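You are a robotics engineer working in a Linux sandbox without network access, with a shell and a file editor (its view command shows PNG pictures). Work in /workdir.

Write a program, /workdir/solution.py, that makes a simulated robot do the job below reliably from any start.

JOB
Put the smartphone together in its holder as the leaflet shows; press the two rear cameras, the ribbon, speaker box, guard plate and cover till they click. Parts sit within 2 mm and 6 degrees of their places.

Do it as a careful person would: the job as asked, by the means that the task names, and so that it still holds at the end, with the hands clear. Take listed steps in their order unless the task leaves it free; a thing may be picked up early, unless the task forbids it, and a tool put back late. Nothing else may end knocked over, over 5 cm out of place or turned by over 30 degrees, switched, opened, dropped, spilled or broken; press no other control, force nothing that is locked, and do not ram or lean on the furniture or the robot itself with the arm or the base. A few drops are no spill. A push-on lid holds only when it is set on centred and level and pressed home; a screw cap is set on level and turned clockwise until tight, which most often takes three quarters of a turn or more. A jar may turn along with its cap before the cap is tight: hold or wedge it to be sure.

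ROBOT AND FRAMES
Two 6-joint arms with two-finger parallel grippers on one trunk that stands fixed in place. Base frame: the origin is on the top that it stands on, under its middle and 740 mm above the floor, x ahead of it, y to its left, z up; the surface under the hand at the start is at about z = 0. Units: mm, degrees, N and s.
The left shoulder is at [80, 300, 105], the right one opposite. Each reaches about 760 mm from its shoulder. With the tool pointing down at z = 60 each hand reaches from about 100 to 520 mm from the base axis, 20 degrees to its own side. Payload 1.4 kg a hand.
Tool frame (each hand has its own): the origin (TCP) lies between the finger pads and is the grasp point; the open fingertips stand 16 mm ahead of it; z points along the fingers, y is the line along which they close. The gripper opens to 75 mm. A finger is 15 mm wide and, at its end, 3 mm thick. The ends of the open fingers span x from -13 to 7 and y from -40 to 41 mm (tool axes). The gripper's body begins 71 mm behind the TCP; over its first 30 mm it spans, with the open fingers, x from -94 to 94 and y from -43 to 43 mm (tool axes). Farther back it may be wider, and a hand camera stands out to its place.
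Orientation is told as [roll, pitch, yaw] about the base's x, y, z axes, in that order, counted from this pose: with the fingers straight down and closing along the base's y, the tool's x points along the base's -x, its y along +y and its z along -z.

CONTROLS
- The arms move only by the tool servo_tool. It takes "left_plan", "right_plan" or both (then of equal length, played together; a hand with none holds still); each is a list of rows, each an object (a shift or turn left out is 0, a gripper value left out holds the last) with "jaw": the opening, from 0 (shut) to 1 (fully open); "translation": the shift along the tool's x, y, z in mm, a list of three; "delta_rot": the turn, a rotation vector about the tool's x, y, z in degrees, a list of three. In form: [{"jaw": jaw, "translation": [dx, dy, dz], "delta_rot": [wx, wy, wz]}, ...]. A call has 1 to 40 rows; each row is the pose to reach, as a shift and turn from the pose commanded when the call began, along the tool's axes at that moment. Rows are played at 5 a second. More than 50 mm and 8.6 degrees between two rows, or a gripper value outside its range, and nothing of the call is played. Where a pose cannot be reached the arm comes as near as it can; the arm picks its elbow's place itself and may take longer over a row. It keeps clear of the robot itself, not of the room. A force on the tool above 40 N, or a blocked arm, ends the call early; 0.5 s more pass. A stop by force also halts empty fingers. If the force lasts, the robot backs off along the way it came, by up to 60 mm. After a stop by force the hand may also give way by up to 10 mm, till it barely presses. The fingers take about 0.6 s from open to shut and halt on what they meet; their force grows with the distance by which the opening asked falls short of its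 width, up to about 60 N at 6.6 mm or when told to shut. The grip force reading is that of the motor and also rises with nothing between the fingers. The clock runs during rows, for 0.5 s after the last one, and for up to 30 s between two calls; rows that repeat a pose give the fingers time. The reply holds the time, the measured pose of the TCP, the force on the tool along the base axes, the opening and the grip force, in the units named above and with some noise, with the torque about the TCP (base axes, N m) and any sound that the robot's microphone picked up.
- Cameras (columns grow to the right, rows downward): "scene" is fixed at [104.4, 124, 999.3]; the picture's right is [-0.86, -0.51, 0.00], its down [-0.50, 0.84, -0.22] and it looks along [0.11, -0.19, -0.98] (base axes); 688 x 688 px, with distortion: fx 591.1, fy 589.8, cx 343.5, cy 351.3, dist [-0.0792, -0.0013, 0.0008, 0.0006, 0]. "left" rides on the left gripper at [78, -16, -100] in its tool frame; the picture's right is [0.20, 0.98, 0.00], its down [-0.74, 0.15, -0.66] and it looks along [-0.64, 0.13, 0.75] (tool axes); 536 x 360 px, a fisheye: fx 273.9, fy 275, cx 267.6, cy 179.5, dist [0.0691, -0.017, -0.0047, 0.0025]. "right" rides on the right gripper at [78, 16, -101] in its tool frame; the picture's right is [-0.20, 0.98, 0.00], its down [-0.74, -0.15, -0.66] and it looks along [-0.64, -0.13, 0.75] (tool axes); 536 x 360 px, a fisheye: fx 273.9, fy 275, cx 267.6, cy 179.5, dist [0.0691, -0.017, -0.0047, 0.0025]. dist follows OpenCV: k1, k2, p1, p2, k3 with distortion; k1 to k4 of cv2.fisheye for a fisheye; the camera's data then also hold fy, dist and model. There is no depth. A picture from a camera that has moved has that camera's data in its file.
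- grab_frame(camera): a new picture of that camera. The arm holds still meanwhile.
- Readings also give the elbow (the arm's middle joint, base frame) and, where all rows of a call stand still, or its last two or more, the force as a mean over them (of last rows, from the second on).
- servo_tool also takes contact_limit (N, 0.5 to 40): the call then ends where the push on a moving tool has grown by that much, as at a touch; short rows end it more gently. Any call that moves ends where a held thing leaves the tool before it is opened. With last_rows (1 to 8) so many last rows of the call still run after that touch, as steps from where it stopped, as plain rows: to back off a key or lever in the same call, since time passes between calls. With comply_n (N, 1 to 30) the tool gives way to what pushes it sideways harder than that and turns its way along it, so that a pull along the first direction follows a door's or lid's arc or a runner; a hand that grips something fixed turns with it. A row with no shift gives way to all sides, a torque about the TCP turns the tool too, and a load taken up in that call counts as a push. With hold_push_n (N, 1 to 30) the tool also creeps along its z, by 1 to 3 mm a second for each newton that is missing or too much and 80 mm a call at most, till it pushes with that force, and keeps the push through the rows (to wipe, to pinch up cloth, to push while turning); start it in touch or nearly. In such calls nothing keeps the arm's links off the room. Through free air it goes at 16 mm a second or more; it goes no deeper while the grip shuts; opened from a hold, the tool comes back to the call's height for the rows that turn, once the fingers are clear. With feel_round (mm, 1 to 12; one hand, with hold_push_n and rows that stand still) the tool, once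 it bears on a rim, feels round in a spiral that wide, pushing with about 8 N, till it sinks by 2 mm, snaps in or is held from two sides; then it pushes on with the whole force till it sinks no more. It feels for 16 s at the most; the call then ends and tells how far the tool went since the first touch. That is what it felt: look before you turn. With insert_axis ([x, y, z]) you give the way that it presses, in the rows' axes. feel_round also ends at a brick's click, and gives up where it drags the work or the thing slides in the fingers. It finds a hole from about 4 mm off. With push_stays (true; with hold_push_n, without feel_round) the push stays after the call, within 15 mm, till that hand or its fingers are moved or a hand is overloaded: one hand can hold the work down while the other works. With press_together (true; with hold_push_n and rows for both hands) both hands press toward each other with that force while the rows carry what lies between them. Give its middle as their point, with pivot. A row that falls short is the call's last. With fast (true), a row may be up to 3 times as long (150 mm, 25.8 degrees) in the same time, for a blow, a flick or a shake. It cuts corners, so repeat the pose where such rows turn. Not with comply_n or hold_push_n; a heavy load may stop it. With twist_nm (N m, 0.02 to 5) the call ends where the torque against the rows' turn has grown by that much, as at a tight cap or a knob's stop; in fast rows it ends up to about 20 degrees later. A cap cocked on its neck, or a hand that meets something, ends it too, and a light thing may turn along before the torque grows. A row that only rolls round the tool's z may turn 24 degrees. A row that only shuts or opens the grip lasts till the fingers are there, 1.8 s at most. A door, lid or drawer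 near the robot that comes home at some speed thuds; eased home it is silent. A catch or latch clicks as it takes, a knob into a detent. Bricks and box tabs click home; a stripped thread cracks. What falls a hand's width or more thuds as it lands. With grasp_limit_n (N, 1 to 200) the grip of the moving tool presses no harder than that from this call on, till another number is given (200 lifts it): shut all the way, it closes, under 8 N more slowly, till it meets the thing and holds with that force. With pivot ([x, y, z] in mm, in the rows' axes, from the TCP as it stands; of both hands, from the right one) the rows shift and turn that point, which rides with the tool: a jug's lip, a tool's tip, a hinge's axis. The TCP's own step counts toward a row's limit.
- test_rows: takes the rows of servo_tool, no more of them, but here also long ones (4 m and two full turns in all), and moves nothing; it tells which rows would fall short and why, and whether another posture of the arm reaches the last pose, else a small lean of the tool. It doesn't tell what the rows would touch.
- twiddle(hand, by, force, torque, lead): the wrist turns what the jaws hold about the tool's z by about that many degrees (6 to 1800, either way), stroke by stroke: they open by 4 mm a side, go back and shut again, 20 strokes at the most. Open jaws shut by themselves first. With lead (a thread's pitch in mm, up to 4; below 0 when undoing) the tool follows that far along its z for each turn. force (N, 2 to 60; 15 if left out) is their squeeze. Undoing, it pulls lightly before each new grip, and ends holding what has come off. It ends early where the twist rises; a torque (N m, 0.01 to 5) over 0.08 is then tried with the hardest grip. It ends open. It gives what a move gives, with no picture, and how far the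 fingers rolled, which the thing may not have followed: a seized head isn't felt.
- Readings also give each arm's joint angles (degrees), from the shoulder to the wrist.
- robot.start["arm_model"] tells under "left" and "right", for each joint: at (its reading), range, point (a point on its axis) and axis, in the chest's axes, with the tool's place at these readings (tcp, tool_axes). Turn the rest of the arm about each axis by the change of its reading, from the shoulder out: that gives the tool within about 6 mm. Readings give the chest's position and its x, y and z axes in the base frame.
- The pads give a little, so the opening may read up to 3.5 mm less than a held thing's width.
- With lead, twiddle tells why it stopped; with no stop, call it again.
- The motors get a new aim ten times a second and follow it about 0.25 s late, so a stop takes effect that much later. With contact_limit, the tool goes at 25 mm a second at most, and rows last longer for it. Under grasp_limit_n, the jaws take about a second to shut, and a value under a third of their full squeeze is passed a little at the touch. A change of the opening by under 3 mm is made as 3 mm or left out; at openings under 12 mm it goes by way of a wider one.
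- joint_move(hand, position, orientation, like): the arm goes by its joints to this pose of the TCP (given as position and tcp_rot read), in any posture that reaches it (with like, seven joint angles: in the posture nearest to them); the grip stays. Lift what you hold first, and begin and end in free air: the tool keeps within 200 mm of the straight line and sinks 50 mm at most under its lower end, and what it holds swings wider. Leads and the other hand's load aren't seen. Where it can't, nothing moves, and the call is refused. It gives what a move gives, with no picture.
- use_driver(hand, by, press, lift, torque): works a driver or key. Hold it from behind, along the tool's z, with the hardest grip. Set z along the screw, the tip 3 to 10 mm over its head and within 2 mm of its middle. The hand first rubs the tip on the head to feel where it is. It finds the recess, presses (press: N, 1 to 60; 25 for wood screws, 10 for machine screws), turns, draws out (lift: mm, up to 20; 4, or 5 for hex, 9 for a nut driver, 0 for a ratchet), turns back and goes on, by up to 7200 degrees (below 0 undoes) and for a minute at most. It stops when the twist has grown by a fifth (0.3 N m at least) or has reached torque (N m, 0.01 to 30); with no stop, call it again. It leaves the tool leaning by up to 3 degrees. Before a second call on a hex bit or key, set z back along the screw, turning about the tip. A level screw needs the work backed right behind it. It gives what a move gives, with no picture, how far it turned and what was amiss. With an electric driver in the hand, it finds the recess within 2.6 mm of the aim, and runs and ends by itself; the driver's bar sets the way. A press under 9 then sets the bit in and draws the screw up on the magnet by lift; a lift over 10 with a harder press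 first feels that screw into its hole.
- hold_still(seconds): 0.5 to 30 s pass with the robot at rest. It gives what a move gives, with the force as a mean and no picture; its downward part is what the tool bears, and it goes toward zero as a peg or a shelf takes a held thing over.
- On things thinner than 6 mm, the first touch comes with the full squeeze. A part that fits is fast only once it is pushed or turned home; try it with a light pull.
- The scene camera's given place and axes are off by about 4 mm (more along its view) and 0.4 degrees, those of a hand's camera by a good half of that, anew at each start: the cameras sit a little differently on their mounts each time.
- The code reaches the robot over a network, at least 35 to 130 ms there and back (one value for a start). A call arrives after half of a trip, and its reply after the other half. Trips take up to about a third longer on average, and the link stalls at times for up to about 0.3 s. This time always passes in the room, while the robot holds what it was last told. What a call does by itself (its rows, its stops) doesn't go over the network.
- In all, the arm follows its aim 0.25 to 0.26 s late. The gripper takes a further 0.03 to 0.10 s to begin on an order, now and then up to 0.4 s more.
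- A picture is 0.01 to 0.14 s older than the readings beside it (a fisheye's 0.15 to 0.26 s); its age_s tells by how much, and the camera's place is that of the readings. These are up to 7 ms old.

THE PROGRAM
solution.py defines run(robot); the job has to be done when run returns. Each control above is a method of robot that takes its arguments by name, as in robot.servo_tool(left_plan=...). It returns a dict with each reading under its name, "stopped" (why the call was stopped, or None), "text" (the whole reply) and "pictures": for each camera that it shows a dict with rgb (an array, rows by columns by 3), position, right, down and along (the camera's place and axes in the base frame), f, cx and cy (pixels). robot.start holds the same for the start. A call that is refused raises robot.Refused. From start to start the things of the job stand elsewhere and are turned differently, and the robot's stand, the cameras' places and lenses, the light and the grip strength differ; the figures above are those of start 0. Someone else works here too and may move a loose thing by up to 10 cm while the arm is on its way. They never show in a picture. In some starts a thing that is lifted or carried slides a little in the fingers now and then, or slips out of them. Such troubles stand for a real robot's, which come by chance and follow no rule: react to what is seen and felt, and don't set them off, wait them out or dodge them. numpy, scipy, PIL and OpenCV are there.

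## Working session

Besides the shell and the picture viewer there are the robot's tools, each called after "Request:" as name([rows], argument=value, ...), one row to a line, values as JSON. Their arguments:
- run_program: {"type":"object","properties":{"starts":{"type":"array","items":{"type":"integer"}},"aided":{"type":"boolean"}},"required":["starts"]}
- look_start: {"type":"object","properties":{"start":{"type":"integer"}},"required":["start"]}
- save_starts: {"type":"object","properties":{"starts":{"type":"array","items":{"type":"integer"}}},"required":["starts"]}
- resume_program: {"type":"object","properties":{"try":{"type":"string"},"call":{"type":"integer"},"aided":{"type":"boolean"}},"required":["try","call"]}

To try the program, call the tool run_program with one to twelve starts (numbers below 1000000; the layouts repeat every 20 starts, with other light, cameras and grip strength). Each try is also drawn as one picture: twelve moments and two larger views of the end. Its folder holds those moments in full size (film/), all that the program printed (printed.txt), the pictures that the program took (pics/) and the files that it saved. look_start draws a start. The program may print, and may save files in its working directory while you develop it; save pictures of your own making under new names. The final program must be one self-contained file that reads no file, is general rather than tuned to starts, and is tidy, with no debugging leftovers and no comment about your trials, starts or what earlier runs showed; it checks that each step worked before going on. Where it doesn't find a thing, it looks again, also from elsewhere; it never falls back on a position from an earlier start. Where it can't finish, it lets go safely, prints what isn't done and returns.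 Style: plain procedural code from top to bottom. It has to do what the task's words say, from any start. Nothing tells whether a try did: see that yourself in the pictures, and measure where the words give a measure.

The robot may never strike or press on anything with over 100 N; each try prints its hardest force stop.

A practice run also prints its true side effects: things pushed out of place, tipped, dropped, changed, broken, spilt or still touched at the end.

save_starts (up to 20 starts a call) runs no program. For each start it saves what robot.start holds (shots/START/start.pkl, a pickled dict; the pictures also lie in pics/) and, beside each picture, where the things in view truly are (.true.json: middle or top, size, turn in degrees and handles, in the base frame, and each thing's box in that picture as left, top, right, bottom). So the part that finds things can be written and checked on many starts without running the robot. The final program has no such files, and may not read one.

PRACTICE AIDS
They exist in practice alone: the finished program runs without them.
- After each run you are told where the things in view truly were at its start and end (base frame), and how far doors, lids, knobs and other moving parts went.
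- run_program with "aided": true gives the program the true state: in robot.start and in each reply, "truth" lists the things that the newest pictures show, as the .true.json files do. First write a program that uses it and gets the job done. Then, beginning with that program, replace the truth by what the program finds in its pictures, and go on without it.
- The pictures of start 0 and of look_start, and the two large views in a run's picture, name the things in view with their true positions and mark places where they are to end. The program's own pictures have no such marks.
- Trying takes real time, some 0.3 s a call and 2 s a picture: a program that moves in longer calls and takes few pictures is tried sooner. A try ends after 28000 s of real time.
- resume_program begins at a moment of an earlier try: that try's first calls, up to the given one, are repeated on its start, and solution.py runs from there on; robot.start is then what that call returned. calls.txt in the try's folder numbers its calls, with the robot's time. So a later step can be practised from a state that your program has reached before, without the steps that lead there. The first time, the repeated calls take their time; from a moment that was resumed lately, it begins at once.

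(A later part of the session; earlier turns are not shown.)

```bash
cd /workdir && cat src/60_seeing.py src/65_finding.py src/70_placing.py
```

```text
# ---------------------------------------------------------------- keeping track of things
# things[name] is (what it lies on or the side of the hand that holds it, its pose there). What stands on the table
# has no entry; each arm keeps its own pose for it in arm['sees'], since the two arms' readings err differently.


def where(arm, name):
    if name == arm['side']:
        return arm['pose']
    if name not in arm['things']:
        return arm['sees'][name]
    parent, T = arm['things'][name]
    return where(arm, parent) @ T


def lineage(arm, name):
    return [name] + (lineage(arm, arm['things'][name][0]) if name in arm['things'] else [])


def put(arm, name, T, parent=None):
    """Record that `name` was seen at pose T, on `parent` or where it was before."""
    if parent is None and name not in arm['things']:
        arm['sees'][name] = T
    else:
        parent = parent or arm['things'][name][0]
        arm['things'][name] = (parent, inv(where(arm, parent)) @ T)


def held_by(arm):
    return next((name for name, (parent, _) in arm['things'].items() if parent == arm['side']), None)


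def hand_bodies(arm):
    T = inv(arm['mount'])
    return [(FINGERS[side], T @ pose((0, side * arm['gap'] / 2, 0))) for side in (-1, 1)] + [(PALM, T)]


def view_of(picture, camera, blockers=()):
    return {'lens': picture, 'image': picture['rgb'].astype(np.float32), 'camera': camera, 'blockers': list(blockers)}


def look(arm):
    reply = arm['robot'].grab_frame(camera=arm['side'])
    arm['clicks'] += clicked(reply)
    arm['view'] = view_of(reply['pictures'][arm['side']], arm['pose'] @ arm['mount'], hand_bodies(arm))
    return arm['view']


def find_fingers(arm, picture):
    """Set the camera's place on the hand from where the open fingers stand in its picture."""
    motion, share = fit([view_of(picture, np.eye(4))], hand_bodies(arm), [0, 1, 2], inv(arm['mount']),
                        np.array([3, 3, 3, 0.25, 0.25, 0.25]), 20)
    if share > 0.6:
        arm['mount'] = arm['mount'] @ inv(motion)
    return share


def track(arm, views, name, station, spread, reach=3.0, pivot=None):
    """Fit `name`, with all that lies on it, to pictures of `station`. Returns its pose and the share confirmed."""
    names = [n for n in SHAPES if lineage(arm, n)[-1] in (station, arm['side'])]
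    movers = [k for k, n in enumerate(names) if name in lineage(arm, n)]
    motion, share = fit(views, [(SHAPES[n], where(arm, n)) for n in names], movers,
                        where(arm, name) if pivot is None else pivot, np.array(spread, float), reach)
    return motion @ where(arm, name), share


def likeness(arm, view, name):
    """From -1 to 1: how much more the picture looks as it would with a part where it is thought to be than without."""
    station, size, to_camera = lineage(arm, name)[-1], abs(SHAPES[name]['points']).max(0), inv(view['camera'])
    step = max(0.5, size[0] / 30)
    X = apply(to_camera @ where(arm, name), ground_grid(size[:2] + 8, step) + (0, 0, size[2] / 2))
    at = project(view['lens'], X)
    seen, inside, misses = hues(sample(view['image'], at)), in_picture(view, at), []
    for without in (None, name):
        bodies = [(body, to_camera @ where(arm, station) @ T) for body, T in group(arm, station, without)]
        drawn = cast(X / np.linalg.norm(X, axis=2, keepdims=True), bodies + view['blockers'])[0][..., :3]
        misses.append((seen - hues(cv2.GaussianBlur(drawn ** GAMMA, (0, 0), 0.5 / step) ** (1 / GAMMA)))[inside])
    if not inside.any():
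        return 0.0
    weight = np.linalg.norm(misses[0] - misses[1], axis=1)
    errors = [weight @ np.linalg.norm(miss - np.median(miss, axis=0), axis=1) for miss in misses]
    return (errors[1] - errors[0]) / (sum(errors) + 1e-6)


def locate(arm, view, station, doubt, least):
    """Pose of a station in a picture and the share of its edges confirmed, or None if that stays under `least`.

    `doubt` (mm) is how far it may have seemed to move."""
    pivot = pose(apply(arm['pose'], (0, 0, TIP)))
    for wider in [doubt] + [more for more in (12, 25) if more > doubt]:
        T, share = track(arm, [view], station, station, [wider] * 3 + [wider / 3] * 3, min(2.5 * wider + 1, 45), pivot)
        if share > least:
            return T, share
    return None


def sight(arm, view, station, doubt):
    """Update the pose of a station from a picture, by its own edges alone if what lies on it has been moved or
    covered up. False if it isn't there."""
    bare = {**arm, 'things': {name: entry for name, entry in arm['things'].items() if lineage(arm, name)[-1] != station}}
    found = locate(arm, view, station, doubt, 0.5) or locate(bare, view, station, doubt, 0.66)
    if found:
        put(arm, station, found[0])
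    return bool(found)


def observe(arm, base, doubt):
    """Take a picture and update the pose of the station that `base` belongs to. Raises Gone if it is gone."""
    view, station = look(arm), lineage(arm, base)[-1]
    if not sight(arm, view, station, doubt):
        raise Gone(station)
    if station == 'holder':
        put(arm, 'frame', track(arm, [view], 'frame', station, (0.15, 0.15, 0.01, 0.01, 0.01, 0.15))[0])
    return view


def first_things():
    things = {name: (rest, flat(*place)) for name, (rest, place, _) in ON_REST.items()}
    return {**things, 'frame': ('holder', np.eye(4))}


def on_station(arm, name):
    """The pose of a thing in the axes of its station."""
    parent, T = arm['things'].get(name, (None, np.eye(4)))
    return on_station(arm, parent) @ T if parent else T


def group(arm, station, without=None):
    """The bodies of a station, posed about its origin."""
    return [(SHAPES[n], on_station(arm, n)) for n in SHAPES if lineage(arm, n)[-1] == station and without not in lineage(arm, n)]


def height_over(bodies, points):
    """How high points stand over the bodies below them, or over the table."""
    eye = pose((0, 0, -1e5))
    X = apply(eye, points)
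    distance = np.linalg.norm(X, axis=1)
    depth = cast(X / distance[:, None], [(body, eye @ T) for body, T in bodies])[1]
    return np.minimum(depth - distance, points[:, 2])


def headroom(bodies, tool, gaps, margin=0.5):
    """Height of the fingers over the bodies, with the tool at a pose among them and any of these openings."""
    points = [(x, side * (gap / 2 + y), TIP - up)
              for up in (0, 1, 2, 4, 7) for gap in gaps for side in (-1, 1)
              for x in np.linspace(-3.8 - 1.16 * up - margin, 6.5 + margin, 14 + 2 * up)
              for y in np.linspace(-margin, 2.7 + 0.2 * up + margin, 6)]
    return height_over(bodies, apply(tool, points)).min()


def confirm(arm, views, name, spread, reach):
    """Update the pose of a part from pictures. Raises Gone if it isn't there."""
    T, share = track(arm, views, name, lineage(arm, name)[-1], spread, reach)
    put(arm, name, T)
    like = np.mean([likeness(arm, view, name) for view in views])
    if share + min(like, 3 * like - 0.1) < 0.6:
        raise Gone(name)
    return share, like


def examine(arm, name, spread, reach=4):
    """Look at a part from two sides and update its pose."""
    first = observe(arm, name, 5)
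    seen_from = inv(where(arm, arm['things'][name][0])) @ first['camera']
    above = flat(*where(arm, name)[:3, 3] + (0, 0, 30 + TIP), yaw_of(arm['pose'] @ DOWN))
    travel(arm, max((above @ flat(0, 0, 0, turn) @ DOWN for turn in (-70, 70)), key=lambda T: leeway(arm, inverse(arm, T))))
    second = observe(arm, name, 8)
    first['camera'] = where(arm, arm['things'][name][0]) @ seen_from
    return confirm(arm, [first, second], name, spread, reach)


# ---------------------------------------------------------------- finding things

TABLE = flat(300, -100), (250, 550)  # middle and half sides of the part of the table that the arms can reach
FARTHEST = 385  # while looking about, the hand stays this side of the tall things at the table's back
STATIONS = ('small rest', 'holder', 'rear cover', 'large rest')
ROUND = ('coin motor', 'finger reader')


def upright(T):
    return flat(T[0, 3], T[1, 3], 0, yaw_of(T))


def overlook(arms, spot, height):
    """Hold a hand over a spot of the table, or as near to it as it safely gets. Returns that arm and its picture."""
    spot = min(spot[0], FARTHEST), spot[1]
    arm = min(arms, key=lambda arm: from_foot(arm, flat(*spot)) + 200 * arm['parked'] - 2000 * bool(held_by(arm)))
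    clear_way(arms, arm)
    x, y = arm['points'][0, :2]
    above = flat(*spot, height, np.degrees(np.arctan2(spot[1] - y, spot[0] - x))) @ DOWN
    travel(arm, drawn_to(arm, above, np.clip(from_foot(arm, above) + 15, 200, 420)), None if held_by(arm) else FULL_GAP)
    return arm, look(arm)


def spot_station(arms, station, spot, half):
    """Look for a station within `half` mm of a spot and, if it is there, tell both arms its pose."""
    arm, view = overlook(arms, spot, 115)
    best, last = (0.0, None), arm['sees'].get(station)
    starts = [T @ flat(0, 0, 0, yaw) for T in search(view, group(arm, station), flat(*spot[:2]), (half, half), 2) for yaw in (0, 180)]
    for seen, share in filter(None, (locate({**arm, 'sees': {station: T}}, view, station, 12, 0.65) for T in starts)):
        merit = share if last is None else share - abs(wrap(yaw_of(seen) - yaw_of(last))) / 900
        middle = project(view['lens'], apply(inv(view['camera']), seen[:3, 3]))
        if merit > best[0] and in_picture(view, middle) and tilt_of(seen) < 25 and abs(seen[2, 3]) < 40:
            best = merit, seen
    if best[1] is not None:
        for each in arms:
            each['sees'][station] = best[1] if each is arm else upright(best[1])
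    return best[1] is not None


def lying_pose(bodies, name, T):
    """How a part comes to lie on the bodies when it is let down from the pose T."""
    points = SHAPES[name]['points']
    half, low = abs(points[:, :2]).max(0) - 0.7, points[:, 2].min()
    grid = np.array([(x, y, 0) for x in np.linspace(-1, 1, 11) for y in np.linspace(-1, 1, 11)])
    sole, hollow = grid * np.r_[half, 0], 5.5 * (name == 'rear cover') * (abs(grid).max(1) < 1)
    ground = 50 - height_over(bodies, apply(upright(T), sole) + (0, 0, 50)) - hollow
    z, dx, dy = linprog((1, 0, 0), -np.c_[np.ones(len(sole)), sole[:, :2]], -ground, bounds=[(0, 50), (-1, 1), (-1, 1)]).x
    return upright(T) @ pose((0, 0, z - low), np.degrees(np.arctan((dy, -dx, 0))))


def outside(arm, station, point):
    """Level distance of a point from a station."""
    beyond = abs(apply(inv(where(arm, station)), point)[:2]) - abs(SHAPES[station]['points'][:, :2]).max(0)
    return np.linalg.norm(np.maximum(beyond, 0))


def guesses(arm, view, name, near, spot, half):
    """Ways in which a loose part may lie within `half` mm of a spot: a station, and the part's pose on it."""
    area, eye = where(arm, near[0]) @ flat(*apply(inv(where(arm, near[0])), spot)[:2]), view['camera'][:3, 3]
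    if 'holder' in near:
        yield 'holder', on_station(arm, PARTS[name]['base']) @ raised(PARTS[name]['seat'], 1)
    for ground, height in [(WOOD, 0), (GREY, 5)] + [(DIM, 14), (BLUE, 10)] * ('holder' in near):
        for T in search(view, [(SHAPES[name], np.eye(4))], area @ flat(0, 0, height), (half, half), 4, ground):
            station = min(near, key=lambda s: outside(arm, s, T[:3, 3]))
            bodies, to_station = group(arm, station), inv(where(arm, station))
            ray = apply(to_station, eye + np.linspace(1.15, 0.85, 120)[:, None] * (T[:3, 3] - eye))
            point = ray[np.flatnonzero(np.r_[True, height_over(bodies, ray[1:]) < 0])[-1]]
            for yaw in [yaw_of(arm['sees'][name])] if name in ROUND else yaw_of(T) + np.array([0, 90, 180, 270]):
                yield station, lying_pose(bodies, name, flat(*point, yaw + yaw_of(to_station)))


def recognise(arm, view, name, spot, half):
    """The best match for a loose part within `half` mm of a spot: its merit, up to 2, its pose and the station by it."""
    things, spot = arm['things'], np.r_[spot[:2], 0]
    near = [s for s in STATIONS if s not in things and s != name and outside(arm, s, spot) < half + 70]
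    near = sorted((s for s in near if sight(arm, view, s, 12)), key=lambda s: outside(arm, s, spot))
    best, tried, doubt = (0, None, None), [], 1.5 + abs(SHAPES[name]['points']).max() / 12
    for station, lying in guesses(arm, view, name, near, spot, half) if near else ():
        if any((abs(gap_to(lying, other)) < (1, 1, 1, 9, 9, 4)).all() for other in tried) or any(
                np.linalg.norm(gap_to(lying, other)[:2]) < 4 and lying[2, 3] > other[2, 3]
                for body, other in group(arm, station) if abs(body['points']).max() < 8):
            continue
        tried.append(lying)
        trial = {**arm, 'things': {**things, name: (station, lying)}}
        seen, share = track(trial, [view], name, station, (doubt, doubt, doubt / 3, 3, 3, 6), 3.5 * doubt)
        put(trial, name, seen)
        turned = abs(wrap(yaw_of(seen) - yaw_of(arm['sees'][name])))
        merit = share + likeness(trial, view, name) - turned / 1200 if share > 0.35 else 0
        if merit > best[0]:
            best = merit, seen, station
    return best


def spot_part(arms, name, spot, half, least):
    """Look for a loose part within `half` mm of a spot and, if it shows with a merit of `least`, record how it lies."""
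    arm, view = overlook(arms, spot, 80)
    merit, T, station = recognise(arm, view, name, spot, half)
    if merit < least:
        return False
    put(arm, name, T, station)
    try:
        travel(arm, flat(*T[:3, 3] + (0, 0, 30 + TIP), yaw_of(arm['pose'] @ DOWN)) @ DOWN)
        examine(arm, name, (1, 1, 0.5, 2, 2, 4))
    except Gone:
        del arm['things'][name]
        return False
    return True


def places_to_look(arms, name):
    """Spots at which to look for a thing, and how far round them: where it was last seen, where the scene camera
    seems to show it, and then all over the table."""
    last = arms[0]['sees'].get(name)
    if last is not None:
        yield last[:3, 3], 130 if name in STATIONS else 70
    if name not in STATIONS:
        yield apply(where(arms[0], ON_REST[name][0]), ON_REST[name][1]), 70
        for angle in np.radians((0, 90, 180, 270)):
            yield last[:2, 3] + 75 * np.array([np.cos(angle), np.sin(angle)]), 70
    if abs(SHAPES[name]['points']).max() > 20:
        for arm in arms:
            park(arm)
        picture = arms[0]['robot'].grab_frame(camera='scene')['pictures']['scene']
        for T in search(view_of(picture, camera_pose(picture)), group(arms[0], name), *TABLE, 3):
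            yield T[:3, 3], 60
    step = 200 if name in STATIONS else 120
    spots = [(x, y) for x in range(180, 450, step) for y in range(-560, 480, step)]
    for spot in sorted(spots, key=lambda spot: np.linalg.norm(spot - (TABLE[0] if last is None else last)[:2, 3]))[:14]:
        yield spot, 0.65 * step


def find(arms, name):
    """Find a station, or a part that has gone astray. False if it is nowhere to be seen."""
    loose = name in PARTS and name in arms[0]['sees']
    for least, count in (1.1, 6 * loose), (0.75, None):
        for spot, half in islice(places_to_look(arms, name), count):
            if name in STATIONS and spot_station(arms, name, spot, half) or loose and spot_part(arms, name, spot, half, least):
                return True
    return False


def lose(arms, name):
    """Record that a thing is no longer where it was thought to be."""
    last = upright(where(min(arms, key=lambda arm: arm['parked']), name))
    arms[0]['things'].pop(name, None)
    for arm in arms:
        arm['sees'][name] = last


# ---------------------------------------------------------------- fine positioning


def miss_of(arm, base, target):
    """Shift and turn from the fingertips to where they are when the tool is at `target`, a pose on thing `base`."""
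    tip = pose((0, 0, TIP))
    return gap_to(where(arm, base) @ target @ tip, arm['pose'] @ tip)


def stray(miss, size, unit=1.0):
    """How far a shift and turn (x, y, degrees) take the corners of a rectangle with half sides `size`, counted in
    a unit that may differ between x and y."""
    return ((abs(miss[..., :2]) + np.radians(abs(miss[..., 2:])) * np.array(size)[::-1]) / unit).max(-1)


def trim(arm, base, target, within, size, tries=7):
    """Step the wrist's joints, while friction holds the others, until the tips are over `target`. True if they are."""
    rest, axes = arm['joints'].copy(), flat(0, 0, 0, yaw_of(where(arm, base)))[:3, :3].T
    lead = np.sign(run_up(arm, rest)) * friction(arm, rest)
    J = axes @ forward(arm, rest)[1][[0, 1, 5], 3:]
    scatter, kicks = arm['chance'].normal(size=(200, 3)) * 0.11, np.zeros(6)
    for attempt in range(tries + 1):
        miss = axes @ miss_of(arm, base, target)[[0, 1, 5]]
        if stray(miss, size, within) < 1:
            return True
        if attempt == tries or np.linalg.norm(miss[:2]) > 3:
            return False
        options, weights = [], np.r_[np.min(within) / within * np.ones(2), np.radians(max(size) + 3)]
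        for joints in ([0], [1], [2], [0, 1], [0, 2], [1, 2], [0, 1, 2]):
            turn = np.linalg.lstsq(J[:, joints] * weights[:, None], miss * weights, rcond=None)[0]
            left = stray(miss - (turn + scatter[:, joints]) @ J[:, joints].T, size, within)
            options.append((np.mean(left < 1) - 0.03 * left.mean() - abs(turn).max() / 20, np.array(joints) + 3, turn))
        _, joints, turn = max(options, key=lambda option: option[0])
        rest[joints] += turn / np.clip(kicks[joints], 1, 3)
        kicks[joints] += 1
        push = lead * np.isin(range(6), joints)
        play(arm, [rest - arm['chance'].uniform(1.8, 2.8, 6) * push] * 2 + [rest + push] * 3)
        observe(arm, base, 2)


def approach(arm, base, target, gap=None):
    """Come to 12 mm over `target`, a pose on `base`, looking on the way, and return the picture from there."""
    goal = where(arm, base) @ target
    if np.linalg.norm(gap_to(goal, arm['pose'])[:2]) > 15 or np.linalg.norm(gap_to(goal, arm['pose'])[3:]) > 10:
        travel(arm, raised(goal, max(38, CRUISE - goal[2, 3])), gap)
        observe(arm, base, 12)
    settle(arm, where(arm, base) @ raised(target, 12), gap)
    return observe(arm, base, 5)


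def bring(arm, base, target, within, size, band):
    """Bring the tool to `target`, a pose on `base`, to `within` mm sideways and `band` mm in height."""
    for attempt in range(10):
        settle(arm, where(arm, base) @ target, None, 0.35)
        observe(arm, base, 3)
        miss, slack = miss_of(arm, base, target), 1 + attempt / 10
        if abs(miss[2]) < band * slack and np.linalg.norm(miss[:2]) < 2 and trim(arm, base, target, within * slack, size):
            return
    raise Mishap('the hand did not come to its place')


def touch_down(arm, base, target, within):
    """Set the fingertips lightly on a surface, at which the tool has the pose `target` on `base`."""
    for _ in range(4):
        settle(arm, where(arm, base) @ raised(target, -0.3), None, 0)
        observe(arm, base, 3)
        miss = miss_of(arm, base, target)
        if np.linalg.norm(miss[:2]) < within and miss[2] > -2:
            return
```

```bash
cd /workdir && cat src/80_planning.py src/90_job.py
```

```text
# ---------------------------------------------------------------- choosing arm and grip

# The parts in the leaflet's order: what each sits on and where; its width between jaws that close along its x and
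# along its y; how high over its underside the fingertips end; the least height from which it is let go; and the spot
# at which it is pressed if it must click.
PARTS = {
    'coin motor': ('frame', (58, 24.2, FLOOR), (10, 10), 0.5, 4, None),
    'selfie camera': ('frame', (-64.8, 8.6, FLOOR), (8, 8), 0.8, 4, None),
    'ear speaker': ('frame', (-64.8, -6.7, FLOOR), (8, 14), 0.8, 4, None),
    'socket board': ('frame', (57.9, -7.4, FLOOR), (23.7, 47), -1.1, 4, None),
    'motherboard': ('frame', (-43.4, -0.2, FLOOR), (31.7, 61.7), -0.8, 4, None),
    'small camera': ('frame', (-47.5, 23.2, FLOOR), (10, 10), 2.0, 4, (0, 0, 6.6)),
    'large camera': ('frame', (-62.3, 23.2, FLOOR), (12.8, 12.8), 2.5, 4, (0, 0, 7.2)),
    'pouch battery': ('frame', (9.5, 0, FLOOR), (68.6, 55.6), 1.0, 3.5, None),
    'link ribbon': ('frame', (8.5, -19.9, 14.5), (None, 11.1), -2.0, 4.5, (0, 0, 1.4)),
    'guard plate': ('frame', (-54, -7.8, 14.4), (31.7, 45.4), -1.3, 3.7, (0, 0.5, 2.3)),
    'speaker box': ('frame', (58, 9.5, 14.2), (23.7, 42.9), -0.7, 3.9, (0, 0, 1.75)),
    'finger reader': ('guard plate', (4, 8, 1.1), (12.4, 12.4), 0.1, 2.5, None),
    'rear cover': ('frame', (0, 0, 11.2), (None, 68.9), 2.0, 6.3, (0, 0, 6.8)),
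}
PARTS = {name: {'base': base, 'seat': flat(*seat), 'widths': widths, 'tips': tips, 'drop': drop, 'spot': spot}
         for name, (base, seat, widths, tips, drop, spot) in PARTS.items()}
# Where the larger parts may be held, with the jaws closing along their x and along their y: how far to the side of
# the middle, and how awkward that is. The boards are best taken where their chips reach to the edge, and the ribbon
# is too thin to hold but by its plugs.
HOLDS = {
    'socket board': ({6: 0, -12: 3, 16: 3}, {0: 1}),
    'motherboard': ({-3: 0, -20: 3, 9: 3}, {9: 5}),
    'pouch battery': ({0: 0, -15: 3, 15: 3}, {0: 0, -20: 3, 20: 3}),
    'link ribbon': ({}, {-42: 0.1, 42: 0.1}),
    'guard plate': ({0: 0, -11: 3, 14: 3}, {0: 0, 9: 3}),
    'speaker box': ({0: 0, -13: 3, 10: 3}, {0: 0}),
    'rear cover': ({}, {offset: abs(offset) / 20 for offset in (0, -20, 20, -35, 35, -50, 50)}),
}


def grips_of(name):
    """The ways to hold a part: the tool's pose on it, the width between the jaws, and how awkward that is."""
    part, grips = PARTS[name], []
    for pitch, yaw in product((0, 12, -12, 24, 32), (0, 90, 180, 270)):
        axis = int(yaw % 180 == 0)
        for offset, awkward in HOLDS.get(name, [{0: 0}] * 2)[axis].items():
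            point, width = flat(offset * axis, offset * (1 - axis), part['tips'], yaw), part['widths'][axis]
            hidden = name == 'link ribbon' and (offset > 0) == (yaw == 180)
            grips.append({'point': point, 'tool': point @ DOWN @ pose(turn=(0, pitch, 0)) @ pose((-2, 0, -TIP)), 'width': width,
                          'opening': min(width + 16, FULL_GAP), 'touch': False, 'key': (name, yaw, offset, pitch),
                          'cost': abs(pitch) / 6 + awkward + 3 * hidden})
    return grips


def fitted_grips(arm, name):
    """The ways to hold a part where it lies now: the fingers go no deeper than what lies round it lets them."""
    if name not in arm['things'] or name in ON_REST and np.linalg.norm(gap_to(on_station(arm, name), flat(*ON_REST[name][1]))[:3]) < 3:
        return grips_of(name)
    bodies, T, grips = group(arm, lineage(arm, name)[-1], name), on_station(arm, name), []
    for grip in grips_of(name):
        opening = min(grip['width'] + 5, FULL_GAP)
        room = headroom(bodies, T @ grip['tool'], (grip['width'], opening))
        lift = 0.5 - room if room < 1.5 else 0
        if lift + PARTS[name]['tips'] < SHAPES[name]['points'][:, 2].max() - 0.8:
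            grips.append({**grip, 'tool': raised(grip['tool'], lift), 'opening': opening, 'touch': room < 1.5,
                          'cost': grip['cost'] + 2 * max(0, lift)})
    return grips


def strain(arm, base, target):
    """How hard it is for the arm to work at `target`, a pose on `base`; infinite where it can't."""
    T = upright(where(arm, lineage(arm, base)[-1])) @ on_station(arm, base) @ target
    other_foot = arm['points'][0, :2] * (1, -1)
    if from_foot(arm, T) > 540 or np.linalg.norm(T[:2, 3] - other_foot) < 190:
        return np.inf
    spare = min(leeway(arm, inverse(arm, raised(T, height))) for height in (0, 12))
    return np.inf if spare < -2 else (12 / (spare - 2) if spare > 3 else 24 - 4 * spare) + (from_foot(arm, T) / 400) ** 2


def drop_height(arm, name, base, tool, width):
    """How high over its seat a part is let go: clear of the catches, and with the fingers clear of all around."""
    room = headroom(group(arm, 'holder', name), on_station(arm, base) @ tool, (width, min(width + 4, FULL_GAP)))
    return max(2.0 if base == 'holder' else PARTS[name]['drop'], 1.4 - room)


def takings(arms, name, failed):
    """The arms and grips that can take a part from where it lies, or the one that holds it, each with its cost."""
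    options = [(0.0, arm, arm['grip']) for arm in arms if held_by(arm) == name]
    options = options or [(strain(arm, name, grip['tool']) + grip['cost'] + 0.3 * arm['parked'], arm, grip)
                          for grip in fitted_grips(arms[0], name) for arm in arms]
    options = [(cost + 2 * failed.count((arm['side'], grip['key'])), arm, grip) for cost, arm, grip in options]
    return sorted((option for option in options if option[0] < np.inf), key=lambda option: option[0])


def best_way(options, name, base, seat):
    """Of the ways to take a part, the one that best brings it to the pose `seat` on `base`: cost, arm and grip."""
    best = np.inf, None, None
    for cost, arm, grip in options:
        if cost < best[0]:
            cost += strain(arm, base, seat @ grip['tool'])
        if cost < best[0]:
            cost += drop_height(arm, name, base, seat @ grip['tool'], grip['width']) / 2
        if cost < best[0]:
            best = cost, arm, grip
    return best


def free_spots(arm, name):
    """Poses on the table beside the holder, in the holder's axes, where a part can lie with room for the fingers."""
    others = [(station, abs(SHAPES[station]['points']).max(0)[:2] + 14) for station in STATIONS if station != name]
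    for spot in (flat(x, y, 0, yaw) for x in (0, -70, 70) for y in (-125, 125) for yaw in range(0, 360, 30)):
        T = where(arm, 'holder') @ spot
        outline = apply(T, SHAPES[name]['points'])
        if np.linalg.norm(T[:2, 3]) > 150 and not any(
                (abs(apply(inv(where(arm, station)), outline)[:, :2]) < half).all(1).any() for station, half in others):
            yield raised(spot, -SHAPES[name]['points'][:, 2].min())


def plan(arms, name, failed):
    """Arm, grip, and the pose on a thing that a part goes to next: its seat or, where no hand can turn it far
    enough in one go, a spot on the table from which it is taken anew. None if no hand can get at it."""
    part, options = PARTS[name], takings(arms, name, failed)
    cost, arm, grip = best_way(options, name, part['base'], part['seat'])
    stuck = sum(failed.count((each['side'], each['grip']['key'])) for each in arms if held_by(each))
    best = cost + 5 * max(0, stuck - 1), arm, grip, part['base'], part['seat']
    detour = 2 if part['tips'] > 0 else 7  # thin parts are hard to take from the table
    for spot in free_spots(arms[0], name) if best[0] > 10 + detour else ():
        cost, arm, grip = best_way(options, name, 'holder', spot)
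        cost += detour
        if cost + 4 < best[0]:
            later = [{**each, 'things': {**each['things'], name: ('holder', spot)}} for each in arms]
            cost += best_way(takings(later, name, []), name, part['base'], part['seat'])[0]
            if cost < best[0]:
                best = cost, arm, grip, 'holder', spot
    return best[1:] if best[0] < np.inf else None


def best_press(arms, name, spot):
    """The arm and the tool's pose on a part with which it is best pressed at a spot."""
    options = []
    for arm in arms:
        for yaw in range(0, 360, 45):
            tool = flat(*spot, yaw) @ DOWN @ pose((-1.35, 0, -TIP))
            turn = np.linalg.norm(gap_to(where(arm, name) @ tool, arm['pose'])[3:])
            room = headroom(group(arm, 'holder', name), on_station(arm, name) @ tool, (0,), 1)
            options.append((strain(arm, name, tool) + 2 * arm['parked'] + turn / 120 + 3 * max(0, 1 - room), arm, tool))
    return min(options, key=lambda option: option[0])[1:]


# ---------------------------------------------------------------- the job


def offset_of(arm, name):
    """Shift and turn of a part from its seat."""
    part = PARTS[name]
    return gap_to(inv(where(arm, part['base']) @ part['seat']) @ where(arm, name), np.eye(4))


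def follow_held(arm):
    """Update the pose of the held part, which may ride up, tip or slide between the jaws, from the last picture."""
    name = held_by(arm)
    put(arm, name, arm['pose'] @ arm['grip']['taken'])
    pivot, tipping = where(arm, name) @ arm['grip']['point'], 1 if name == 'link ribbon' else 3
    T, share = track(arm, [arm['view']], name, 'holder', (0.2, 0.15, 1.0, 1, tipping, 0.5), 4, pivot)
    slid, slid_share = track(arm, [arm['view']], name, 'holder', (2.5, 0.15, 1.0, 1, 4, 1), 12, pivot)
    put(arm, name, slid if slid_share > max(share + 0.15, 0.5) else T)
    return max(share, slid_share)


def pick(arm, name, grip):
    """Take a part from where it lies and lift it a little."""
    view, things = approach(arm, name, grip['tool'], grip['opening']), arm['things']
    if name in things:
        before = things[name]
        confirm(arm, [view], name, (1, 1, 0.01, 0.01, 0.01, 3), 6)
        # A small part's own outline tells its place less exactly than that of the whole rest does.
        if name in ROUND and np.linalg.norm(gap_to(things[name][1], before[1])[:2]) < 0.7:
            things[name] = before
    if grip['touch']:
        touch_down(arm, name, raised(grip['tool'], -0.7), 1.2)
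    else:
        across = 0.25 if grip['width'] < 15 else 0.6
        bring(arm, name, grip['tool'], np.array((across, 1.0) if grip['key'][1] % 180 else (1.0, across)), (5, 5), 0.5)
    play(arm, [arm['aim' if grip['touch'] else 'joints']] * 8, grip['width'] - 2.5, grasp_limit_n=15)
    for _ in range(5):
        if arm['gap'] > grip['width'] - 2.2 and arm['squeeze'] < 7:
            order(arm, 'hold_still', seconds=1.5)
    TRACE('  grasp gap', arm['gap'], arm['squeeze'], (look(arm) and truth(name)) if 'truth' in LAST else '')
    if not gripping(arm, grip['width']):
        jaws(arm, grip['opening'])
        raise Gone(name)
    # The jaws centre the part between them and turn it square.
    error = gap_to(inv(arm['pose']) @ where(arm, name) @ grip['tool'], np.eye(4))
    arm['grip'] = {**grip, 'from': arm['pose'], 'taken': pose(error[:3] * (1, 0, 1), error[3:] * (0, 1, 0)) @ inv(grip['tool'])}
    things[name] = arm['side'], arm['grip']['taken']
    rise(arm, 14)


def place(arm, name, base, seat):
    """Bring the held part to just over the pose `seat` on `base` and let it go."""
    width, size = arm['grip']['width'], abs(SHAPES[name]['points'] - arm['grip']['tool'][:3, 3]).max(0)[:2]
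    approach(arm, base, seat @ inv(arm['things'][name][1]))
    follow_held(arm)
    for _ in range(3):
        tool = seat @ inv(arm['things'][name][1])
        target = raised(tool, drop_height(arm, name, base, tool, width))
        bring(arm, base, target, 3 if base == 'holder' else 0.5 if max(size) > 60 else 0.3, size, 0.6)
        follow_held(arm)
        if np.linalg.norm(gap_to(tool @ arm['things'][name][1], seat)[:2]) < 0.8:
            break
    jaws(arm, min(width + 4, FULL_GAP), 4)
    arm['things'][name] = base, raised(seat, 1.3 if base != 'holder' and PARTS[name]['spot'] else 0)


def check(arm, name):
    """Draw the hand back from a part and see how it lies."""
    rise(arm, 12)
    jaws(arm, FULL_GAP)
    examine(arm, name, (1, 1, 0.25 if PARTS[name]['spot'] else 0.1, 0.5, 0.5, 3))


def press(arms, name):
    """Press on a part with the shut fingertips, harder and harder, until it clicks."""
    arm, tool = best_press(arms, name, PARTS[name]['spot'])
    clear_way(arms, arm)
    approach(arm, name, raised(tool, -4), 0)
    touch_down(arm, name, tool, 1.5)
    rest, clicks = arm['joints'], arm['clicks']
    for force in (10, 16, 22, 28, 34):
        ease(arm, rest + lean(arm, (0, 0, -force)))
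        if arm['clicks'] > clicks:
            break
    ease(arm, rest)
    if arm['clicks'] > clicks:
        put(arm, name, where(arm, name) @ pose((0, 0, -offset_of(arm, name)[2])))
        rise(arm, 12)
    else:
        check(arm, name)


def nudge(arms, name):
    """Set a finger on a part that lies beside its seat or has caught on its rim, and draw it in."""
    offset = offset_of(arms[0], name)
    top = 50 - height_over([(SHAPES[name], np.eye(4))], np.array([(x, y, 50.0) for x in (-2, 0, 2) for y in (-2, 0, 2)])).min()
    arm, tool = best_press(arms, name, (0, 0, top))
    clear_way(arms, arm)
    approach(arm, name, raised(tool, -4), 0)
    touch_down(arm, name, tool, 1.5)
    distance, rest, start = np.linalg.norm(offset[:2]), arm['joints'], apply(arm['pose'], (0, 0, TIP))
    way = -where(arm, 'frame')[:3, :3] @ np.r_[offset[:2], 0] / max(distance, 0.3)
    twist = np.clip(offset[5], -8, 8) * np.sign(forward(arm, rest)[1][5, 5])
    ease(arm, rest + lean(arm, (0, 0, -1.5)))
    ease(arm, rest + lean(arm, 3 * way - (0, 0, 1.5)) - np.r_[np.zeros(5), twist], 8)
    ease(arm, arm['joints'])
    moved = apply(arm['pose'], (0, 0, TIP))[:2] - start[:2]
    if distance > np.linalg.norm(moved) + 2:
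        put(arm, name, flat(*moved) @ where(arm, name))
    else:
        seat = where(arm, PARTS[name]['base']) @ PARTS[name]['seat']
        put(arm, name, seat @ pose(offset[:3] * (0.3, 0.3, bool(PARTS[name]['spot']))))
    check(arm, name)


def install(arms, name):
    """Bring a part from wherever it lies to its seat, and press it home if it must click. True once that is so."""
    part, things, clicks = PARTS[name], arms[0]['things'], sum(arm['clicks'] for arm in arms)
    size, missing, tried, nudges, presses = abs(SHAPES[name]['points']).max(0)[:2], [], [], 0, 0
    for _ in range(24):
        try:
            while missing:
                if not find(arms, missing[-1]):
                    return False
                missing.pop()
            offset = offset_of(arms[0], name)[[0, 1, 5]] if lineage(arms[0], name)[-1] == 'holder' else np.full(3, np.inf)
            off = max(stray(offset, size), abs(offset[2]) / 6)
            clicked_home = sum(arm['clicks'] for arm in arms) > clicks and off < 3
            if clicked_home if part['spot'] else off < (1.1 if nudges else 0.8):
                things[name] = part['base'], inv(where(arms[0], part['base'])) @ where(arms[0], name)
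                return True
            if part['spot'] and off < 1.5 and presses <= nudges:
                press(arms, name)
                presses += 1
            elif off < 3 and nudges < 2 or off < np.inf and nudges < 6 and not takings(arms, name, tried):
                nudges += 1
                nudge(arms, name)
            else:
                way = plan(arms, name, tried)
                if way is None:
                    return False
                arm, grip, base, seat = way
                tried.append((arm['side'], grip['key']))
                clear_way(arms, arm)
                if not held_by(arm):
                    pick(arm, name, grip)
                place(arm, name, base, seat)
                nudges = presses = 0
                check(arm, name)
        except (Gone, Mishap) as trouble:
            if isinstance(trouble, Gone):
                lose(arms, trouble.args[0])
                missing.append(trouble.args[0])
            for arm in arms:
                back_off(arm)
    return False


def survey(arms):
    """Find the hand cameras' places on the hands, and the stations on the table. True if all were found."""
    for _ in range(3):
        try:
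            for arm in arms:
                park(arm)
                if find_fingers(arm, look(arm)['lens']) < 0.6:
                    find_fingers(arm, arm['robot'].start['pictures'][arm['side']])
            if all(station in arms[0]['sees'] or find(arms, station) for station in STATIONS):
                return True
        except Mishap:
            for arm in arms:
                back_off(arm)
    return False


def stand_down(arm):
    """Put back a part that the hand still holds, and draw the hand away."""
    for _ in range(3):
        try:
            if held_by(arm):
                settle(arm, raised(arm['grip']['from'], 2))
                jaws(arm, arm['grip']['opening'])
                del arm['things'][held_by(arm)]
            return park(arm)
        except (Gone, Mishap):
            back_off(arm)


def run(robot):
    things, to_do = first_things(), list(PARTS)
    arms = [make_arm(robot, side, things) for side in ('left', 'right')]
    if survey(arms):
        while to_do and install(arms, to_do[0]):
            to_do.pop(0)
    for arm in arms:
        stand_down(arm)
    print('Not in place: ' + ', '.join(to_do) if to_do else 'The phone is put together.')
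```

```bash
cd /workdir && sed -n 1,200p dev/mock.py
```

```text
"""Kinematic mock of the robot, to catch code errors: python dev/mock.py LAYOUT [event ...]
events: slip:PART  move:THING:dx,dy,dyaw  off:PART:dx,dy,dyaw  only:PART,PART  mute:PART"""
import sys, os, pickle
os.makedirs('/tmp/mock', exist_ok=True); N = int(sys.argv[1]); EV = [e.split(':') for e in sys.argv[2:]]
os.makedirs('/tmp/mock/%d' % N, exist_ok=True); os.chdir('/tmp/mock/%d' % N)
import glob
exec(compile(''.join(open(f).read() for f in sorted(glob.glob('/workdir/src/[0-9]*.py')) + ['/workdir/dev/harness.py', '/workdir/dev/spies.py']), 'all.py', 'exec'))
open('all.py', 'w').write(''.join(open(f).read() for f in sorted(glob.glob('/workdir/src/[0-9]*.py')) + ['/workdir/dev/harness.py', '/workdir/dev/spies.py']))
def full(p): return [n for n in SHAPES if p in n][0]
def event(kind, name):
    for e in EV:
        if e[0] == kind and full(e[1]) == name: EV.remove(e); return [float(x) for x in e[2].split(',')] if len(e) > 2 else [0]
class Mock:
    class Refused(Exception): pass
    def __init__(s):
        s.start = pickle.load(open(f'/workdir/shots/{N}/start.pkl', 'rb')); Ls = pickle.load(open('/workdir/dev/layouts.pkl', 'rb'))
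        s.things = first_things(); s.arms = {k: make_arm(s, k, s.things) for k in ('left', 'right')}; s.t = 0; s.snapped = set()
        sees = {st: Ls[N, st] for st in STATIONS}
        for a in s.arms.values(): a['sees'] = sees; a['gap'] = 75.0
        s.W = s.arms['left']; s.rng = np.random.default_rng(1); s.rays = None
    def world(s, n): return where(s.arms[lineage(s.W, n)[-1]] if lineage(s.W, n)[-1] in s.arms else s.W, n)
    def reply(s, text='', stopped=None):
        r = {'text': text, 'stopped': stopped, 'time_s': s.t, 'pictures': {}}
        for k, a in s.arms.items():
            r.update({k + '_position': a['pose'][:3, 3].tolist(), k + '_tcp_rot': Rotation.from_matrix((a['pose'] @ DOWN)[:3, :3]).as_euler('xyz', degrees=True).tolist(),
                      k + '_finger_gap': a['gap'], k + '_finger_force': 12 * bool(held_by(a)), k + '_joint angles': np.insert(a['joints'], 2, 0).tolist()})
        return r
    def land(s, name, T):
        p = PARTS[name]; s.things.pop(name, None); seat = s.world(p['base']) @ p['seat']; d = inv(seat) @ T; e = event('off', name)
        if e: d = flat(e[0], e[1], 0, e[2]); s.things[name] = p['base'], p['seat'] @ d @ pose((0, 0, 0.6)); return
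        if np.linalg.norm(d[:2, 3]) < 1: s.things[name] = p['base'], raised(p['seat'], 1.2 * bool(p['spot'])); return
        H = s.world('holder'); bodies = [(SHAPES[n], inv(H) @ s.world(n)) for n in SHAPES if n != name and lineage(s.W, n)[-1] not in s.arms]
        s.things[name] = 'holder', lying_pose(bodies, name, inv(H) @ T); print('   mock: landed', name, show(s.world(name)))
    def servo_tool(s, left_plan=None, right_plan=None, **o):
        side = 'left' if left_plan else 'right'; a = s.arms[side]; rows = left_plan or right_plan; T0 = forward(a, a['aim'])[0]; text = ''; prev = np.zeros(6)
        assert 1 <= len(rows) <= 40
        for k, row in enumerate(rows):
            cur = np.r_[row['translation'], row['delta_rot']]; s.t += 0.2
            if np.linalg.norm(cur[:3] - prev[:3]) > 50 or np.linalg.norm(turn_of(inv(pose(turn=prev[3:])) @ pose(turn=cur[3:]))) > 8.6: print('REFUSED'); raise s.Refused('row too long')
            prev = cur; a['aim'] = inverse(a, T0 @ pose(cur[:3], cur[3:]), a['aim']); band = friction(a, a['joints'])
            q = np.clip(a['joints'], a['aim'] - band, a['aim'] + band); q = q + (q != a['joints']) * s.rng.normal(size=6) * 0.03
            tip = apply(forward(a, q)[0], (1.35, 0, TIP))
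            if a['gap'] < 1:
                for n, p in PARTS.items():
                    if lineage(s.W, n)[-1] == 'holder' and np.linalg.norm(s.world(n)[:2, 3] - apply(a['pose'], (1.35, 0, TIP))[:2]) < 3.5 and n == LAST.get('tag'):
                        top = s.world(n)[2, 3] + (p['spot'] or (0, 0, 2.5))[2]; deep = top - tip[2]
                        if deep > 0: T = raised(forward(a, q)[0], deep); q = inverse(a, T, q) if deep < 1.5 else a['joints']
                        if deep > 8 and p['spot'] and n not in s.snapped and not event('mute', n) and np.linalg.norm(gap_to(s.things[n][1], p['seat'])[:2]) < 1: s.snapped.add(n); s.things[n] = p['base'], p['seat']; text += '\nheard: snap'
                        if 0 < deep < 8 and abs(a['aim'] - q)[0] > 0.4: s.things[n] = p['base'], raised(p['seat'], 1.2 * bool(p['spot'] and n not in s.snapped))
            a['joints'] = q; a['pose'] = forward(a, q)[0]; h = held_by(a)
            if h and k == 6 and np.linalg.norm(cur[:3]) > 40 and event('slip', h): s.land(h, s.world(h)); a['aim'] = q; a['gap'] = max(0, a['gap'] - 1.7); return s.reply('', 'the held thing left the tool')
            if 'jaw' in row:
                g = row['jaw'] * 75
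                if h and g > a['gap'] + 1.5: s.land(h, s.world(h)); h = None
                if not h and g < a['gap']:
                    for n, p in PARTS.items():
                        d = inv(a['pose']) @ s.world(n); w = p['widths'][int(abs(d[1, 1]) > 0.7)]
                        if w and g < w < a['gap'] and abs(d[1, 3]) < 3 and abs(d[0, 3]) < (55 if n in ('rear cover', 'link ribbon') else 22 if n in HOLDS else 9) and (0 if n in ('rear cover', 'link ribbon') else 8) < d[2, 3] < (45 if n in ('rear cover', 'link ribbon') else 19) and n not in s.snapped and n == LAST.get('tag'):
                            d[1, 3] = 0; s.things[n] = side, d; a['gap'] = w - 1.1; h = n
                if not h: a['gap'] = max(0, g - 0.3) if g < 74 else 75.0
        e = LAST.get('tag') and event('move', LAST['tag'])
        if e:
            n = LAST['tag']; T = flat(e[0], e[1]) @ s.world(n) @ flat(0, 0, 0, e[2])
            if n in s.things: s.land(n, T)
            else: s.W['sees'][n] = T
        return s.reply(text)
    def hold_still(s, seconds): return s.reply()
    def joint_move(s, hand, position, orientation, like):
        a = s.arms[hand]; a['aim'] = a['joints'] = np.delete(like, 2); a['pose'] = forward(a, a['aim'])[0]; return s.reply()
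    def grab_frame(s, camera):
        p = dict(s.start['pictures'][camera])
        if camera != 'scene':
            a = s.arms[camera]; C = a['pose'] @ a['mount']
            if s.rays is None: s.rays = rays_of(p, np.stack(np.meshgrid(np.arange(536), np.arange(360)), -1).astype(float))
            bodies = [(SHAPES[n], inv(C) @ s.world(n)) for n in SHAPES if np.linalg.norm(s.world(n)[:2, 3] - a['pose'][:2, 3]) < 280] + hand_bodies(a)
            im = cast(s.rays, bodies)[0][..., :3].astype(np.float32); im = cv2.GaussianBlur(im ** 2, (0, 0), 0.8) ** 0.5
            p['rgb'] = np.clip(im + s.rng.normal(size=im.shape) * 2, 0, 255).astype(np.uint8)
        return {'text': '', 'pictures': {camera: p}}
only = [[full(p) for p in e[1].split(',')] for e in EV if e[0] == 'only']; M = Mock(); _install = install
def install(arms, name):
    if only and name not in only[0]:
        for things in (M.things, arms[0]['things']): things[name] = PARTS[name]['base'], PARTS[name]['seat']
        M.snapped.add(name); return True
    return _install(arms, name)
exec(open('/workdir/dev/%s.py' % os.environ['T']).read()) if 'T' in os.environ else None
run(M)
for n, p in PARTS.items():
    d = gap_to(inv(M.world(p['base']) @ p['seat']) @ M.world(n), np.eye(4))
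    if abs(d).max() > 0.1: print('WRONG', n, d)
```

```bash
cd /workdir && cat dev/harness.py dev/spies.py dev/bad.py
```

```text
# ================================================================ dev harness
import pickle, time, traceback
np.set_printoptions(suppress=True, linewidth=200, precision=2)
LOG = []; T0 = time.time(); LAST = {'n': 0}; OUT = open('trace.txt', 'w')
def say(*a): print('[%d]' % (LAST['n'] + LAST.get('base', 0)), *a, file=OUT, flush=True)
class Spy:
    def __init__(s, r): s.r = r; s.start = r.start; s.Refused = r.Refused; s.n = 0
    def __getattr__(s, k):
        f = getattr(s.r, k)
        def g(**kw):
            rep = f(**kw); s.n += 1; LAST['n'] = s.n
            if rep.get('truth'): LAST['truth'] = {**LAST.get('truth', {}), **{t['name']: t for t in rep['truth']}}
            if k != 'grab_frame':
                LAST['rep'] = rep
                LOG.append(dict(kind='call', n=s.n + LAST.get('base', 0), name=k, kw=kw, rep={a: b for a, b in rep.items() if a not in ('pictures', 'truth')}))
            extra = [l for l in rep['text'].split('\n') if l and not l.startswith(('time_s', 'left_', 'right_', 'chest', 'left joints', 'right joints', 'taken', 'head pan'))]
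            if extra: say('   >>', ' | '.join(extra)[:200])
            return rep
        return g
_look = look
def look(arm):
    [freeze(l, True) for l in [l for l in LOG if l['kind'] == 'view'][-1:]]
    v = _look(arm); pic = {**v['lens'], 'rgb': cv2.imencode('.png', v['lens']['rgb'])[1]} if False else v['lens']
    LOG.append(dict(kind='view', n=LAST['n'] + LAST.get('base', 0), side=arm['side'], pic={k: x for k, x in pic.items() if k != 'rgb'}, jpg=cv2.imencode('.jpg', pic['rgb'], [1, 97, cv2.IMWRITE_JPEG_SAMPLING_FACTOR, 0x111111])[1], tag=LAST.get('tag'), arm=arm))
    freeze(LOG[-1])
    return v
def freeze(l, late=False):
    if 'arm' not in l: return
    a = l['arm']
    if not late:
        l.update(pose=a['pose'].copy(), mount=a['mount'].copy(), gap=a['gap'], aim=a['aim'].copy(), joints=a['joints'].copy(), before=(dict(a['things']), dict(a['sees'])), truth=LAST.get('truth'))
    else:
        l.update(after=(dict(a['things']), dict(a['sees']))); del l['arm']
def thaw(): [freeze(l, True) for l in [l for l in LOG if l['kind'] == 'view'][-1:]]
def dump():
    thaw()
    pickle.dump(LOG, open('log.pkl', 'wb')); print('real s', round(time.time() - T0), 'cpu', round(time.process_time()), 'calls', LAST.get('n'), 'sim', LAST['rep']['time_s'])
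def checkpoint(arms):
    pickle.dump([{k: v for k, v in a.items() if k not in ('robot', 'view')} for a in arms], open('state_%d.pkl' % (LAST['n'] + LAST.get('base', 0)), 'wb'))
def restore(robot, run, n):
    import glob
    arms = pickle.load(open(glob.glob('/workdir/runs/%s*/state_%d.pkl' % (run, n))[0], 'rb')); LAST['base'] = n
    for a in arms: a['robot'] = robot
    return arms
def show(T): return np.r_[T[:3, 3], turn_of(T)].round(2)
def truth(name):
    t = LAST.get('truth', {}).get(name); f = LAST.get('truth', {}).get('smartphone frame')
    return '' if t is None else 'TRUE tilt %s z %s yaw %s' % (t.get('tilt'), t.get('foot_top_z'), t['yaw'] - (f['yaw'] if f else 0))
def spy(fname, before=None, after=None):
    if fname not in globals(): return
    f = globals()[fname]
    def g(*a, **k):
        if before: before(*a, **k)
        try: r = f(*a, **k)
        except (Mishap, Gone) as e:
            if not getattr(e, 'told', False): say('  !!', fname, repr(e)); e.told = True
            raise
        if after: after(r, *a, **k)
        return r
    globals()[fname] = g
spy('play', before=lambda *a, **k: thaw())
spy('install', before=lambda arms, name: (LAST.update(tag=name), say('==', name), checkpoint(arms)), after=lambda r, arms, name: r or say('FAILED', name))
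spy('plan', after=lambda r, arms, name, failed: say('  NO PLAN') if r is None else say('  plan', r[0]['side'], r[1]['key'][1:], r[2], 'touch' * int(r[1]['touch'])))
spy('find_fingers', after=lambda r, arm, pic: r < 0.8 and say('fingers %.2f' % r))
spy('spot_station', after=lambda r, arms, st, spot, half: say('spot', st, np.round(spot), r and show(arms[0]['sees'][st])))
spy('spot_part', after=lambda r, arms, st, spot, half, least: say('spot', st, np.round(spot), '%.2f' % LAST['merit'], r and (arms[0]['things'][st][0], show(arms[0]['things'][st][1]), show(where(arms[0], st))), LAST.get('truth', {}).get(st)))
spy('locate', after=lambda r, arm, view, st, doubt, least: (r is None or r[1] < 0.6 or least == 0.66) and least != 0.65 and say('   sight', st, doubt, least, r and '%.2f' % r[1]))
spy('bring', before=lambda *a: LAST.update(b0=LAST['n']), after=lambda r, arm, base, target, *a: say('  brought', miss_of(arm, base, target), 'calls', LAST['n'] - LAST['b0']))
spy('touch_down', before=lambda *a: LAST.update(b0=LAST['n']), after=lambda r, arm, base, target, *a: say('  touched', miss_of(arm, base, target), 'calls', LAST['n'] - LAST['b0']))
spy('follow_held', after=lambda r, arm, *a: say('  held %.2f' % r, show(inv(arm['grip']['taken']) @ arm['things'][held_by(arm)][1]), 'gap', arm['gap'], truth(held_by(arm))))
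spy('confirm', after=lambda r, arm, views, name, *a: say('  examined %.2f %.2f' % r, offset_of(arm, name), truth(name)) if len(views) > 1 else say('  onrest %.2f %.2f' % r, show(inv(flat(*ON_REST.get(name, (0, (0, 0)))[1])) @ on_station(arm, name))[[0, 1, 5]]))
spy('recognise', after=lambda r, *a: LAST.update(merit=r[0]))
TRACE = say
spy('press', before=lambda *a: say('  press'))
spy('nudge', before=lambda *a: say('  NUDGE'))
spy('ease', before=lambda arm, *a, **k: LAST.update(tip=apply(arm['pose'], (0, 0, TIP))), after=lambda r, arm, aim, rows=4, **k: rows == 8 and say('  dragged', apply(arm['pose'], (0, 0, TIP)) - LAST['tip']))
spy('lose', before=lambda arms, name: (say('  LOST', name), checkpoint(arms)))
spy('observe'); spy('settle'); spy('pick'); spy('place'); spy('find')
_run = run
def run(robot):
    try: (experiment if 'experiment' in globals() else _run)(Spy(robot))
    finally: dump()
import sys,re,glob,os
for r in sys.argv[1:]:
  for d in sorted(glob.glob('/workdir/runs/%s*'%r)):
    print('##',d.split('/')[-1]); blocks=re.split(r'(?m)^(?=\[\d+\] ==)',open(d+'/trace.txt').read())
    for b in blocks:
        L=b.strip().split('\n')
        if b.count('!!')>int(os.environ.get('N',0)) or 'NUDGE' in b or b.count('press')>1 or 'FAILED' in b or 'stopped' in b.lower() or b.count(' plan ')>1:
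            out=[]
            for l in L:
                if 'head pan' in l or 'False' in l or 'onrest' in l or 'LOST' in l or 'snap' in l: continue
                l=re.sub(r'\s+',' ',l.replace('array',''))
                l=re.sub(r"\{'name.*?'centre': (\[.*?\]).*?'yaw': (.*?), 'tilt': (.*?),.*",r'TRUE \1 \2 \3',l)
                out.append(l[:210])
            print('\n'.join(out[:int(os.environ.get('M',34))]))
```

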